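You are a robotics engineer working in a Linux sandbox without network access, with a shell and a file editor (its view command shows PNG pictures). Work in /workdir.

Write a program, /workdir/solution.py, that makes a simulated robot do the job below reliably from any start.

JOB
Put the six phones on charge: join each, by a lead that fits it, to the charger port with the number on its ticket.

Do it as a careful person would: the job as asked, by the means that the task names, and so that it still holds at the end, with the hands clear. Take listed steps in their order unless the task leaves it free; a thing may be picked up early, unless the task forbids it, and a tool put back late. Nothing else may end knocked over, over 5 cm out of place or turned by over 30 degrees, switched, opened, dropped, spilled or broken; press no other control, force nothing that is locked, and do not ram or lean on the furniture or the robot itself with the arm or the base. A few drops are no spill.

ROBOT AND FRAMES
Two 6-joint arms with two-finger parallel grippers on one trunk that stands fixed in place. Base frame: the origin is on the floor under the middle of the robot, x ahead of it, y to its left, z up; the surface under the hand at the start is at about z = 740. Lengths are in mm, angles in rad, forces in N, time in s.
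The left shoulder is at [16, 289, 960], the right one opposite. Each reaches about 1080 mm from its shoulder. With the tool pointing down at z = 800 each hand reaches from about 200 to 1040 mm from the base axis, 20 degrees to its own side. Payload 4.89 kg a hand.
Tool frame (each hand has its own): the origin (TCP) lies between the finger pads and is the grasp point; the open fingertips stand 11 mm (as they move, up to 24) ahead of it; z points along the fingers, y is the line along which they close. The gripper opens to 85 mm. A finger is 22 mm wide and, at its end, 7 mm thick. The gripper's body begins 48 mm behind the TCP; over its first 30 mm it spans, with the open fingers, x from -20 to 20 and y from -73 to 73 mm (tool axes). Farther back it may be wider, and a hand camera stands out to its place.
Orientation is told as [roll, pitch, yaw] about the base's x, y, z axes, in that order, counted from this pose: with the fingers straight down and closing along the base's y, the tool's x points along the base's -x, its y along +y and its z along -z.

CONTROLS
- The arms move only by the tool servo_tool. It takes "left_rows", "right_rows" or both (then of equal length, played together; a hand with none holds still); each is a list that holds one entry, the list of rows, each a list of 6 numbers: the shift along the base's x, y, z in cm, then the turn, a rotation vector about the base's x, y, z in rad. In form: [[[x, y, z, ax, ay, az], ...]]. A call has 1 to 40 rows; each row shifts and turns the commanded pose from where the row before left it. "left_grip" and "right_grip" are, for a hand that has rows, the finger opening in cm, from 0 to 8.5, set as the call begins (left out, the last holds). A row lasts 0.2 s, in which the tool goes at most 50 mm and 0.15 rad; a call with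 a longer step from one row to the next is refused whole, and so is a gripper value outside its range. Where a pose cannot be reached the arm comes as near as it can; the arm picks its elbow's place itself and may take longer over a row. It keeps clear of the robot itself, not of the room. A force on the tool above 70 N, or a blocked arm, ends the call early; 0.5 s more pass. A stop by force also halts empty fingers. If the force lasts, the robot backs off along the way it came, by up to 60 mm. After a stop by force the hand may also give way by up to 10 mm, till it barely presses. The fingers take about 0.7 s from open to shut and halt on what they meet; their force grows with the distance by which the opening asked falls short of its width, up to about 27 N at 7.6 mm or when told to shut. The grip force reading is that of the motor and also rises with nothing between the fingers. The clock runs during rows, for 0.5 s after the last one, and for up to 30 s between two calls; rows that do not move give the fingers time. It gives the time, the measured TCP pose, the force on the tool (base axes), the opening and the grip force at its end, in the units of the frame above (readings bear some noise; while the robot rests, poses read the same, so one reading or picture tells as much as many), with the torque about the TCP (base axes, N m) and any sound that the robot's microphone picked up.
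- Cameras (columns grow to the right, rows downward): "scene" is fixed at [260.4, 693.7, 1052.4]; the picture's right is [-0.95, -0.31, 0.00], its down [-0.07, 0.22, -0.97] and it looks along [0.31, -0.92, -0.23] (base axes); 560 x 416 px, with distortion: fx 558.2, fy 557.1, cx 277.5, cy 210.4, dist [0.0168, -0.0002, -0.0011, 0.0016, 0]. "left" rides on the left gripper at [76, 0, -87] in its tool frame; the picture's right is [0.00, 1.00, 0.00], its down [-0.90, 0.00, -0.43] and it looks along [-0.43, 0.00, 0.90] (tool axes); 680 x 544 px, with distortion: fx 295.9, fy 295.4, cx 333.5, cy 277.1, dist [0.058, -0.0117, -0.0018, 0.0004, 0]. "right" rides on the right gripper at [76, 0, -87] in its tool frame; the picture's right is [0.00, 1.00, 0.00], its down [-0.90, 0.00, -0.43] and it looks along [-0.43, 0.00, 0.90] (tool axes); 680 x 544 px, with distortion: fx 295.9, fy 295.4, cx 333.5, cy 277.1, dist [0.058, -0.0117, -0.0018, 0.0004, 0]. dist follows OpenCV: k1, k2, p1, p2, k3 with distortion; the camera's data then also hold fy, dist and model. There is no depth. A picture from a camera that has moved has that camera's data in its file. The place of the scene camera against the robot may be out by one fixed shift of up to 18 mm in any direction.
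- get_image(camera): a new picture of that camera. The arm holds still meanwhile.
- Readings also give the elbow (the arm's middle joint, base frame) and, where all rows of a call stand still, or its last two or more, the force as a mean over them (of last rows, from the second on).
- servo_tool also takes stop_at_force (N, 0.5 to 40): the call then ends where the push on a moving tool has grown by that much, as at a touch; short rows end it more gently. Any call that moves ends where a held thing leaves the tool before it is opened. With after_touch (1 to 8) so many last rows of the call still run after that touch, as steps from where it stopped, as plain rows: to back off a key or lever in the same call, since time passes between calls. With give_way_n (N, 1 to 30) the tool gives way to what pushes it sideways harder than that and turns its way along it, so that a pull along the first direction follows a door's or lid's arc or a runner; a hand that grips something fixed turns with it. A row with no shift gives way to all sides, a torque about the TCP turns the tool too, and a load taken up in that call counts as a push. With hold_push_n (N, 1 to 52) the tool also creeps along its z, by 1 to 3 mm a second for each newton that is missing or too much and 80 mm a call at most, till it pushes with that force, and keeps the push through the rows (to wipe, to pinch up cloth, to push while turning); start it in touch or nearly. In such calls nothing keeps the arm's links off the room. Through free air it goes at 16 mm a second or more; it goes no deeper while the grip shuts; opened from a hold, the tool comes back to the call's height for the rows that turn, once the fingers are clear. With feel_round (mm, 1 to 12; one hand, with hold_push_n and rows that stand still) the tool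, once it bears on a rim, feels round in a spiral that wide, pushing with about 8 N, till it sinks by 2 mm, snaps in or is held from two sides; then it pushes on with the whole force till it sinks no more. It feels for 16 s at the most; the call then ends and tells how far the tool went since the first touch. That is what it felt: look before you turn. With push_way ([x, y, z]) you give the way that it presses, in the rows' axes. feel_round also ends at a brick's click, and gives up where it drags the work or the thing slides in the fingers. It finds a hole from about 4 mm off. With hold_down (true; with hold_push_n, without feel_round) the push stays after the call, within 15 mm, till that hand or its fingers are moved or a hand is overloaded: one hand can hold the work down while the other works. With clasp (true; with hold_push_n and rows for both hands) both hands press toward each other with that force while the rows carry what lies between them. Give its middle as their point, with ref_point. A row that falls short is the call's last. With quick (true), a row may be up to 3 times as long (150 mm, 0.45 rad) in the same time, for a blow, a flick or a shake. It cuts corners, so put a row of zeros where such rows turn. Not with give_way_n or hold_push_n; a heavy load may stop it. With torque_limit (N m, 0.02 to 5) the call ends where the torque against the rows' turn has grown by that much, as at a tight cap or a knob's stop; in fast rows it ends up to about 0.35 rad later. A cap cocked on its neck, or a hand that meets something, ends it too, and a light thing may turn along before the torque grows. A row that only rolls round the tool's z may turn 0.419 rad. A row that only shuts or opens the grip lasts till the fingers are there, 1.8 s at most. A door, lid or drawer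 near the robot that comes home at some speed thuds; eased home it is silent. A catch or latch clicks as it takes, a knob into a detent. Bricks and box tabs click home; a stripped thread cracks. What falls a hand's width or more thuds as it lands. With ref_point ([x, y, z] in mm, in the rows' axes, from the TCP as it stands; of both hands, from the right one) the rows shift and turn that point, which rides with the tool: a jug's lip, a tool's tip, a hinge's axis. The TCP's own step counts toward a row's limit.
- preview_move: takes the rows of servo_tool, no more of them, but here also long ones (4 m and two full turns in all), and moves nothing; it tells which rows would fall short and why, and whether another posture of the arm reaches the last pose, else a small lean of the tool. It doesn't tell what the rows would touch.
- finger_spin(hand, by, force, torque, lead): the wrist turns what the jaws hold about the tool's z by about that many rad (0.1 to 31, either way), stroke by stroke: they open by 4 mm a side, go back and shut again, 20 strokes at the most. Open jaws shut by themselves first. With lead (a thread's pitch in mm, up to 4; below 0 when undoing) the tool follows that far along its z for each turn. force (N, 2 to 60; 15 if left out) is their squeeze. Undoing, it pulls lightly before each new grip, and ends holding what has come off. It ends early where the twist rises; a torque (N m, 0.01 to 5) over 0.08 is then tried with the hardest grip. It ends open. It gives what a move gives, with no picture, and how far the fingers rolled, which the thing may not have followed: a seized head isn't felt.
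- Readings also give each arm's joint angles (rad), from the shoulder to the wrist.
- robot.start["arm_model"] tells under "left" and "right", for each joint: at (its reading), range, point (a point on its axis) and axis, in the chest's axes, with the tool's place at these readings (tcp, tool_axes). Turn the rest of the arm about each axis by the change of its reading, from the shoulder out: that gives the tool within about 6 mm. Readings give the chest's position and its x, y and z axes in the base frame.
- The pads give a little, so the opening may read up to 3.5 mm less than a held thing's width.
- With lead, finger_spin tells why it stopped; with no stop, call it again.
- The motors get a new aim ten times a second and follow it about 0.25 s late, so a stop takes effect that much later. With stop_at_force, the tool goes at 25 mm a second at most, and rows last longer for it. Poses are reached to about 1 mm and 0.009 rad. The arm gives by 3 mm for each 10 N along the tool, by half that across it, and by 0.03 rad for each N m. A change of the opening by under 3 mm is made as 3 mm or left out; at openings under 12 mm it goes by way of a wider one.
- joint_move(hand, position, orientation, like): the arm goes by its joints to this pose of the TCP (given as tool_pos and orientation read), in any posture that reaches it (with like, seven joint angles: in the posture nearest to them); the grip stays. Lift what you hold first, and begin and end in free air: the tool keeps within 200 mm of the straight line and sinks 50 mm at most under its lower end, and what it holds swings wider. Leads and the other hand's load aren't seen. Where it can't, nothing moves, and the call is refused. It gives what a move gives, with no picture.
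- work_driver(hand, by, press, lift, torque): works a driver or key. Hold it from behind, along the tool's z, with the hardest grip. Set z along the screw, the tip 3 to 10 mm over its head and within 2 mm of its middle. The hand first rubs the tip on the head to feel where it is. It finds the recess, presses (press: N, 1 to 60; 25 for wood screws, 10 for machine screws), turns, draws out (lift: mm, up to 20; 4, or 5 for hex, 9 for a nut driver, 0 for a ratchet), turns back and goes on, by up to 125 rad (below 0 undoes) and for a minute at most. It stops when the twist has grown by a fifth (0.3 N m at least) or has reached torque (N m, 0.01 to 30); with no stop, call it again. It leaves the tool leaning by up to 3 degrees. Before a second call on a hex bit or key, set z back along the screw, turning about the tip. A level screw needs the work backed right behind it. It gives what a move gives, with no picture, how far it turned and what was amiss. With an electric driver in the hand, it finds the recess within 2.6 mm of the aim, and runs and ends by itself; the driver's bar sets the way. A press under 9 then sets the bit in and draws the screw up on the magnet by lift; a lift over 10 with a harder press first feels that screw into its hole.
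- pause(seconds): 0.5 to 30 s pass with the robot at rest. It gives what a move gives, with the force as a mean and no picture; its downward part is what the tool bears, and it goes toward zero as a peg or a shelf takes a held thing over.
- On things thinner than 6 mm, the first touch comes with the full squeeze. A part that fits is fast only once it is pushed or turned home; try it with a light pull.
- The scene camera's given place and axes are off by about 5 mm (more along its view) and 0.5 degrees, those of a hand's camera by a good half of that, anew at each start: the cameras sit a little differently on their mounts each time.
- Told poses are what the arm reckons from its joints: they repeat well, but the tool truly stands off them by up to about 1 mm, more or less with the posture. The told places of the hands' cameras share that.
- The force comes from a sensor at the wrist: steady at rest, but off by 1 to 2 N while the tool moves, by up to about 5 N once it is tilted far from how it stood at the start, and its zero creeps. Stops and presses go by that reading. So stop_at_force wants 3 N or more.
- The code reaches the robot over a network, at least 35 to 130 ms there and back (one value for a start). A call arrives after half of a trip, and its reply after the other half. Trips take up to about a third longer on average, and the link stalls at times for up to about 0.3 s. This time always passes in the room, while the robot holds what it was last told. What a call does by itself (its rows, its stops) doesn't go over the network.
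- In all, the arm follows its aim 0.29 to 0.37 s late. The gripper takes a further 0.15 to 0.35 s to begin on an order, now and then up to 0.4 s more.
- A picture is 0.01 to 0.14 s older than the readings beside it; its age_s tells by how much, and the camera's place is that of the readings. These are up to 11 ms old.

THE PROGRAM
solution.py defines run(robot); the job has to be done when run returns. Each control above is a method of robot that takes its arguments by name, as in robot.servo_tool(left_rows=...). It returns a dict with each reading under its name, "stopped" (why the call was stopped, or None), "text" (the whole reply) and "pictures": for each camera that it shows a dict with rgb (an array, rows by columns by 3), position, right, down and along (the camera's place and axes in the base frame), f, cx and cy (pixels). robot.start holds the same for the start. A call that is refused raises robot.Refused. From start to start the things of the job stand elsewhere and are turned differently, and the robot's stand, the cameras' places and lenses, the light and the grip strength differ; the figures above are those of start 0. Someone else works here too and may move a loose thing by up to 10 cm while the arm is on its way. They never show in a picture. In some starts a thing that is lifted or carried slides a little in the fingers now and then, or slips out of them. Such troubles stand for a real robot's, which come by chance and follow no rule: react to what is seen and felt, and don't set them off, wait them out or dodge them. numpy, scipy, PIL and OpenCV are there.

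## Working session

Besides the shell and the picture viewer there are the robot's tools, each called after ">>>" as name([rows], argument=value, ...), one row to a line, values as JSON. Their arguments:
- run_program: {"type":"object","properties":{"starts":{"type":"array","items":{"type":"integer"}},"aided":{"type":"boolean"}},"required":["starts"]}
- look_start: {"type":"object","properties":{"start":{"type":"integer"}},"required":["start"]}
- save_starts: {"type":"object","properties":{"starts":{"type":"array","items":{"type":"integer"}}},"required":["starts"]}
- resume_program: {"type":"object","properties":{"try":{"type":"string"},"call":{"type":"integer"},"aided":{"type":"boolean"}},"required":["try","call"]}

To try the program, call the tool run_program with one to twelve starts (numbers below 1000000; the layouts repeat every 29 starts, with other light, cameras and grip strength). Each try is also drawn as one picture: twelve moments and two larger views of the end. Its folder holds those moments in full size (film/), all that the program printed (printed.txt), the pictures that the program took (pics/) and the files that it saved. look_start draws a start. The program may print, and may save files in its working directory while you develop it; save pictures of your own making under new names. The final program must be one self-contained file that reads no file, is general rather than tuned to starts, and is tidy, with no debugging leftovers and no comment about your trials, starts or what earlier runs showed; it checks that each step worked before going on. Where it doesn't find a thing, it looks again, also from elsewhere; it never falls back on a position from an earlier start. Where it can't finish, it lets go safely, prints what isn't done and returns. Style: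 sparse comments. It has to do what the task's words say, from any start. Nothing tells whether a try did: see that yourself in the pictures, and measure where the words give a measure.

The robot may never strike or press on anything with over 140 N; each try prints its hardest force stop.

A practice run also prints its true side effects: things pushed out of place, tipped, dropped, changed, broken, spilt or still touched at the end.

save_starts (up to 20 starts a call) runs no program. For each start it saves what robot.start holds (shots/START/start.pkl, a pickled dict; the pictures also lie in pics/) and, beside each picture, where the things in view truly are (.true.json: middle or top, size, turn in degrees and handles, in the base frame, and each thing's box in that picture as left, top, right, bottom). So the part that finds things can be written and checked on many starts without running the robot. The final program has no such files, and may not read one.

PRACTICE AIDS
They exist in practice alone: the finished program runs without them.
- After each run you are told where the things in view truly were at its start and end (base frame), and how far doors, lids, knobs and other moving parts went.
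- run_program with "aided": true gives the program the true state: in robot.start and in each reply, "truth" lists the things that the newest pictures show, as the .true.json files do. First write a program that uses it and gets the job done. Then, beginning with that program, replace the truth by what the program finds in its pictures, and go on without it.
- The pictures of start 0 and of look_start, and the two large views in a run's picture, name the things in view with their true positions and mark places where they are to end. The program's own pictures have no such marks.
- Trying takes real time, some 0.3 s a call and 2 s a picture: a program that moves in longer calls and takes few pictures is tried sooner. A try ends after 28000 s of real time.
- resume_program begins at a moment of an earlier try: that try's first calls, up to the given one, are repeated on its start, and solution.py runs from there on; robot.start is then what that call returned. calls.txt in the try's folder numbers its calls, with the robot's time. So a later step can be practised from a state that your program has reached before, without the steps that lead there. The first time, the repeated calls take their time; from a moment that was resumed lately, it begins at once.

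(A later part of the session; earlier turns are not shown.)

View /workdir/out/m3.png

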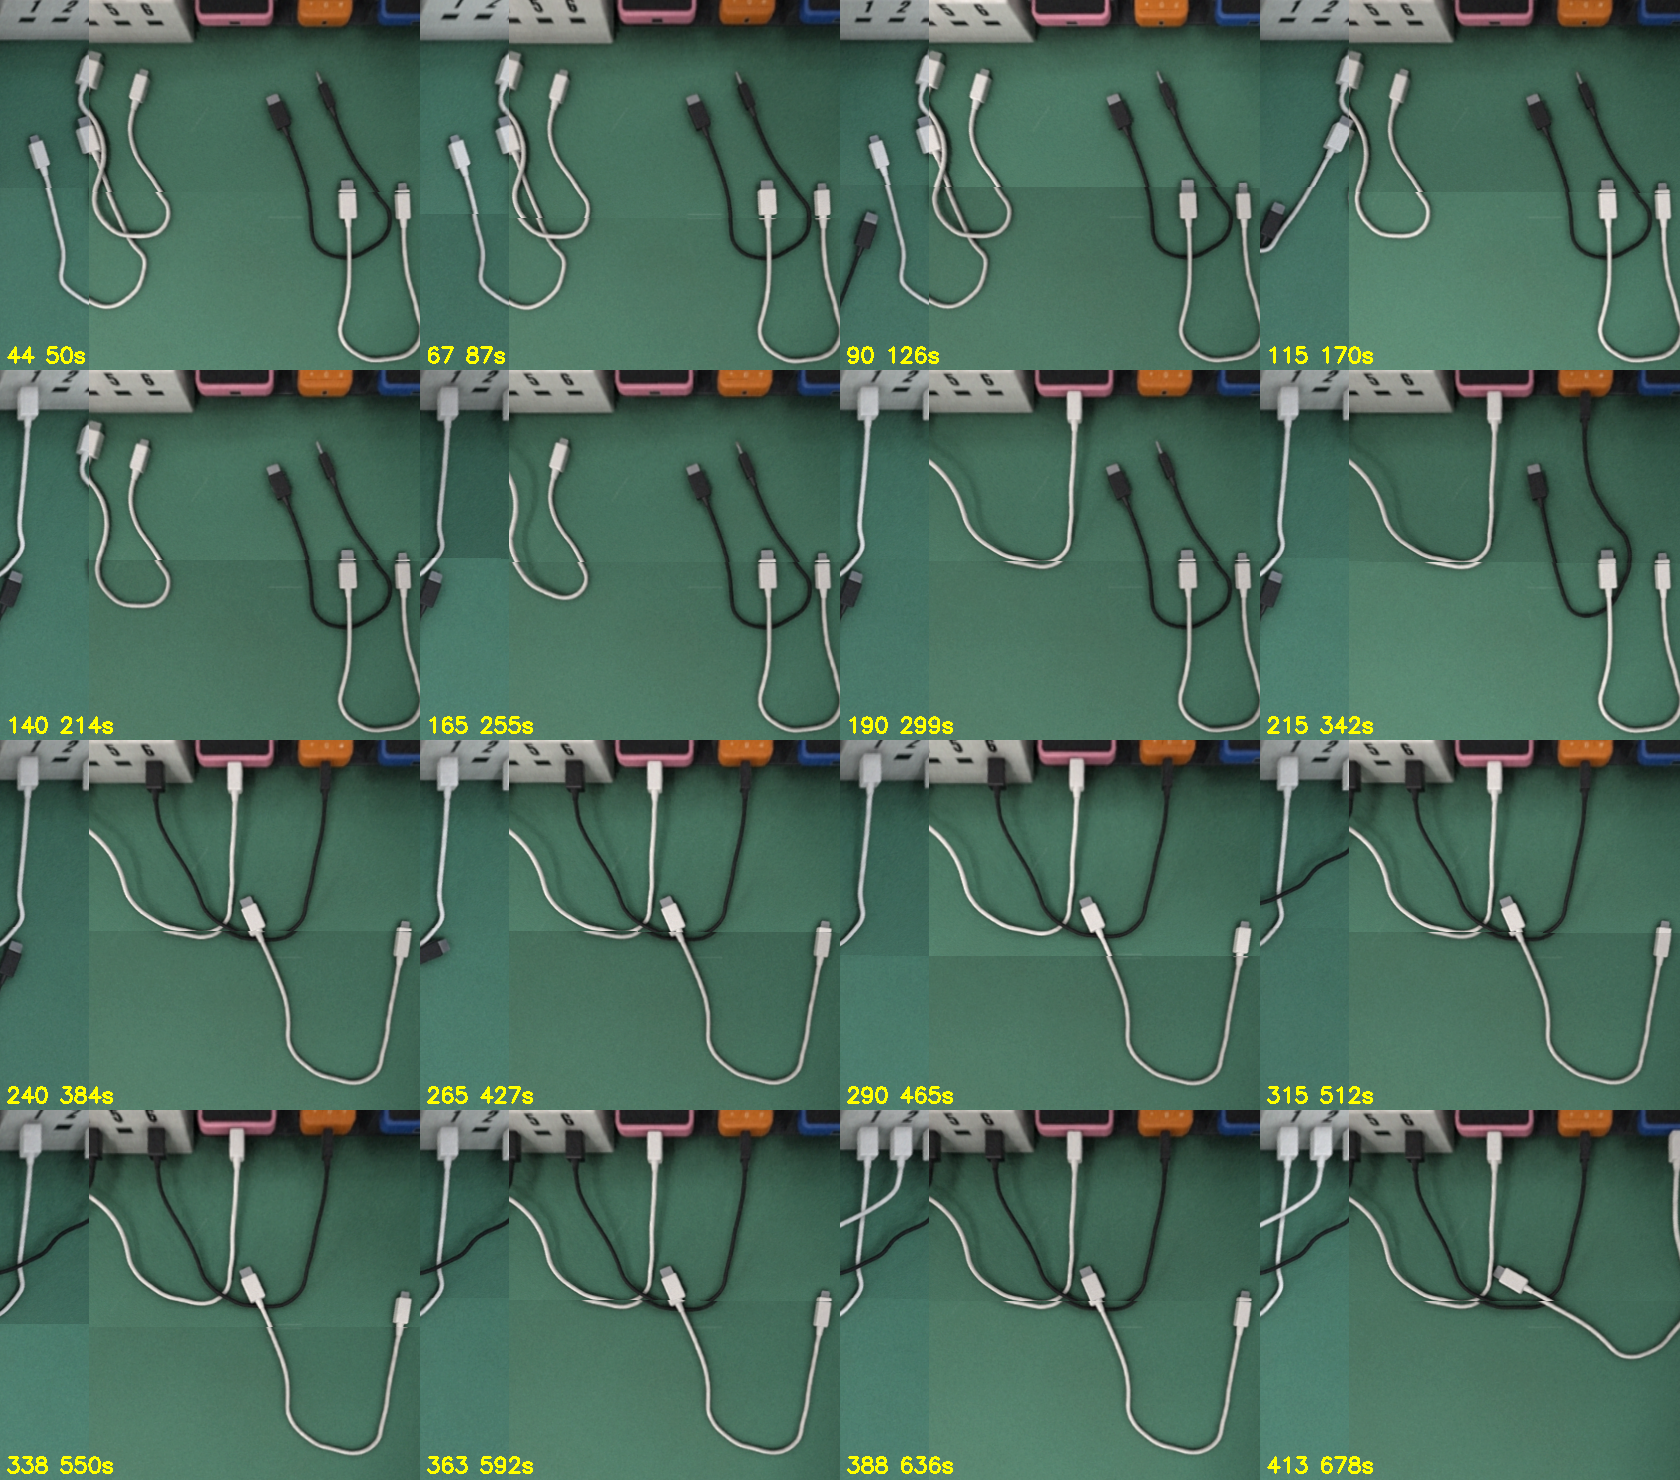

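View /workdir/out/m1.png

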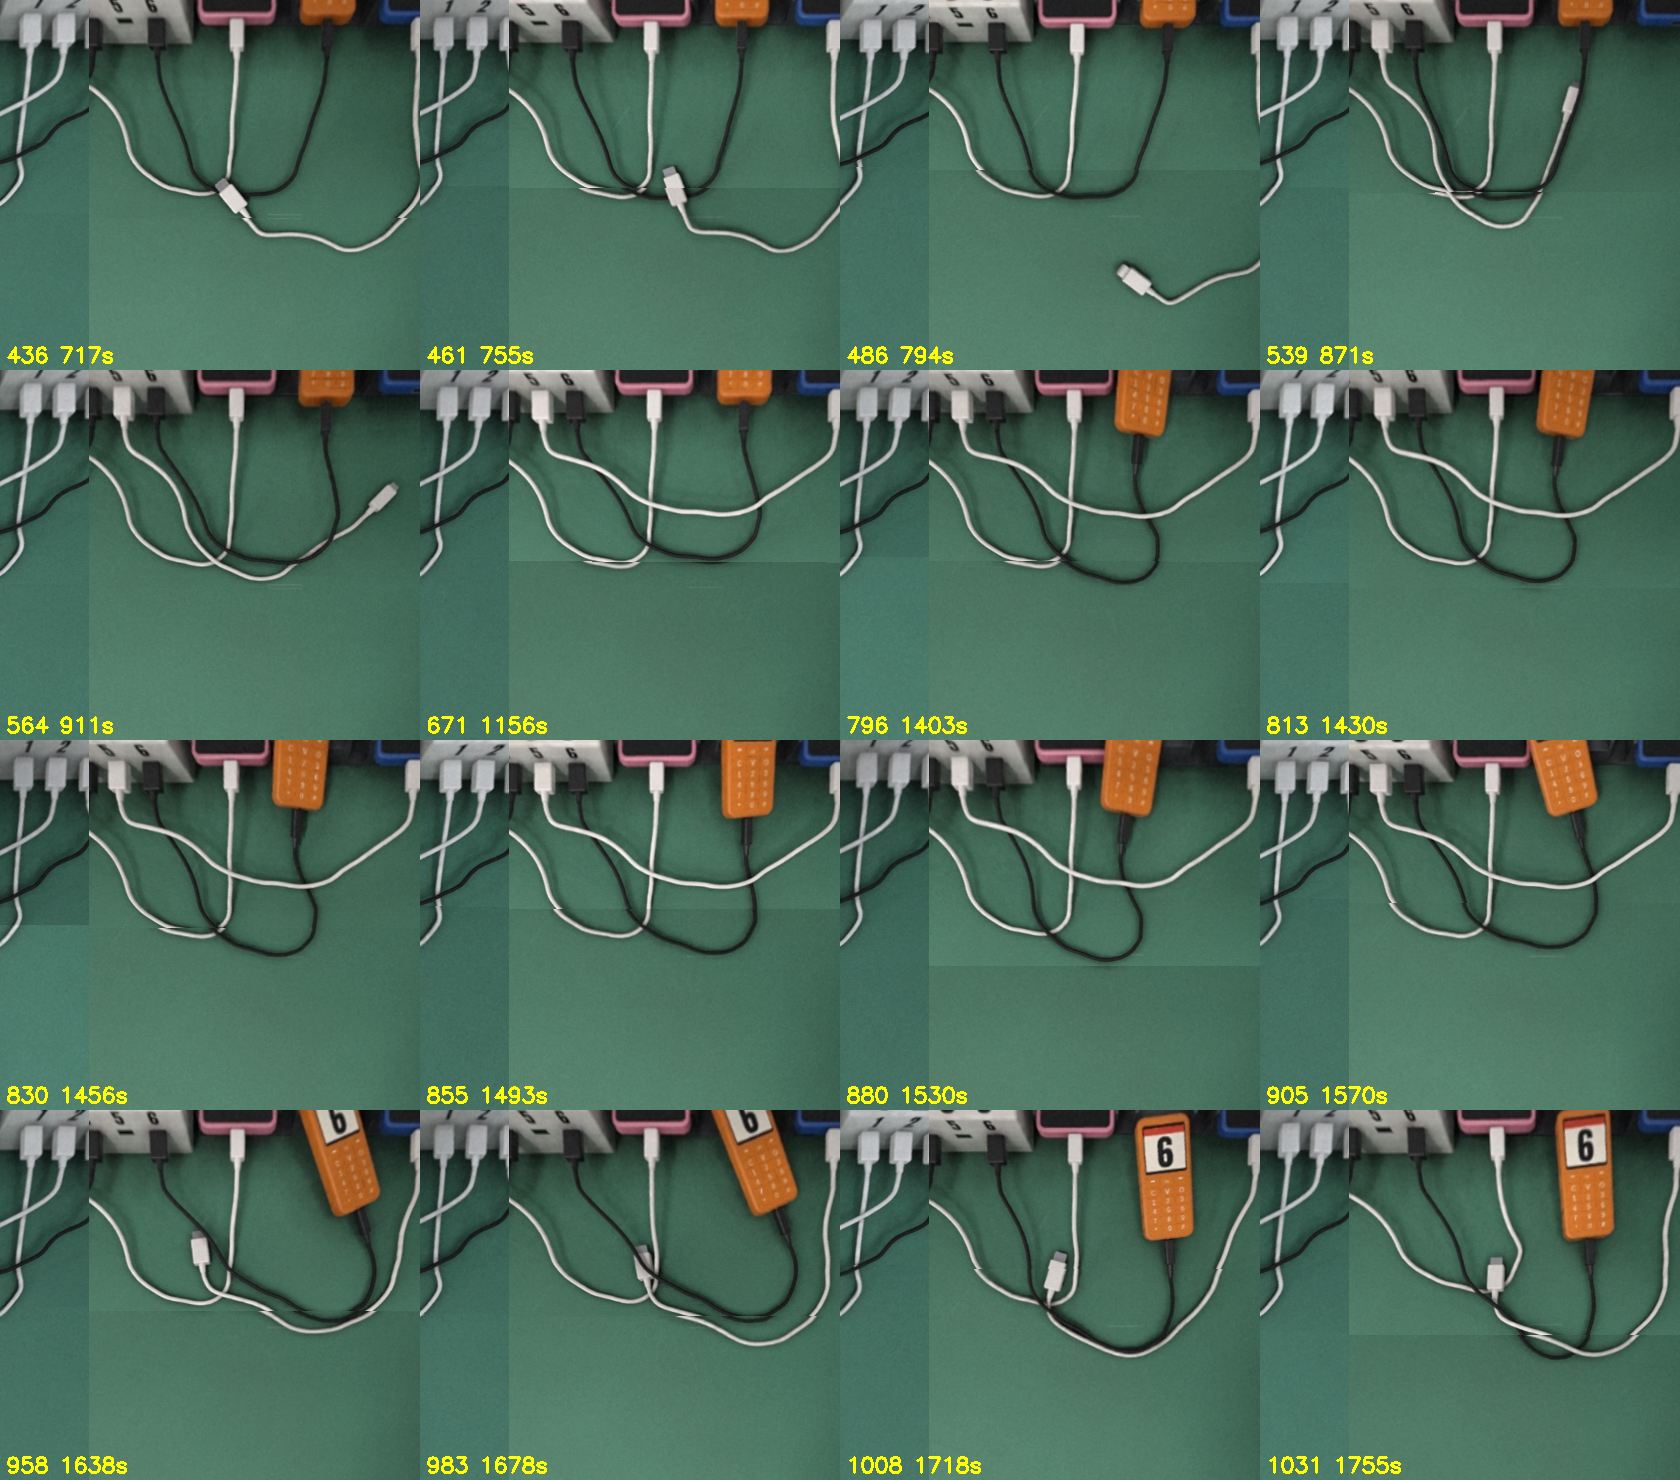

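```bash
cd /workdir; cmp solution.py dev/solution_039.py && echo same; wc solution.py; ls dev | head -80
```

```text
same
 1336  8504 68735 solution.py
__pycache__
base.py
base2.py
brief.sh
build.py
cam.py
chart.py
chart_036.py
cl.py
collect.py
core.py
data.py
drift.py
drift2.py
drift3.py
exp1.py
exp2.py
exp3.py
exp4.py
fixture.py
harness.py
ins.py
ins2.py
job.py
job_036.py
job_v1.py
job_v2.py
job_v3.py
mont.py
notes.sh
pads.py
pads2.py
replay2.py
resume.txt
seq.py
seq2.py
skills.py
skills_v1.py
skills_v2.py
skills_v3.py
slide.py
solution_033.py
solution_035.py
solution_036.py
solution_039.py
stub.py
stub_resume.py
sub.py
sumry.py
t1.py
t10.py
t11.py
t12.py
t13.py
t14.py
t15.py
t16.py
t2.py
t20.py
t21.py
t22.py
t23.py
t24.py
t25.py
t3.py
t4.py
t5.py
t6.py
t7.py
t8.py
t9.py
tr.py
tracer.py
tweak.py
v1.py
z1.py
z2.py
```

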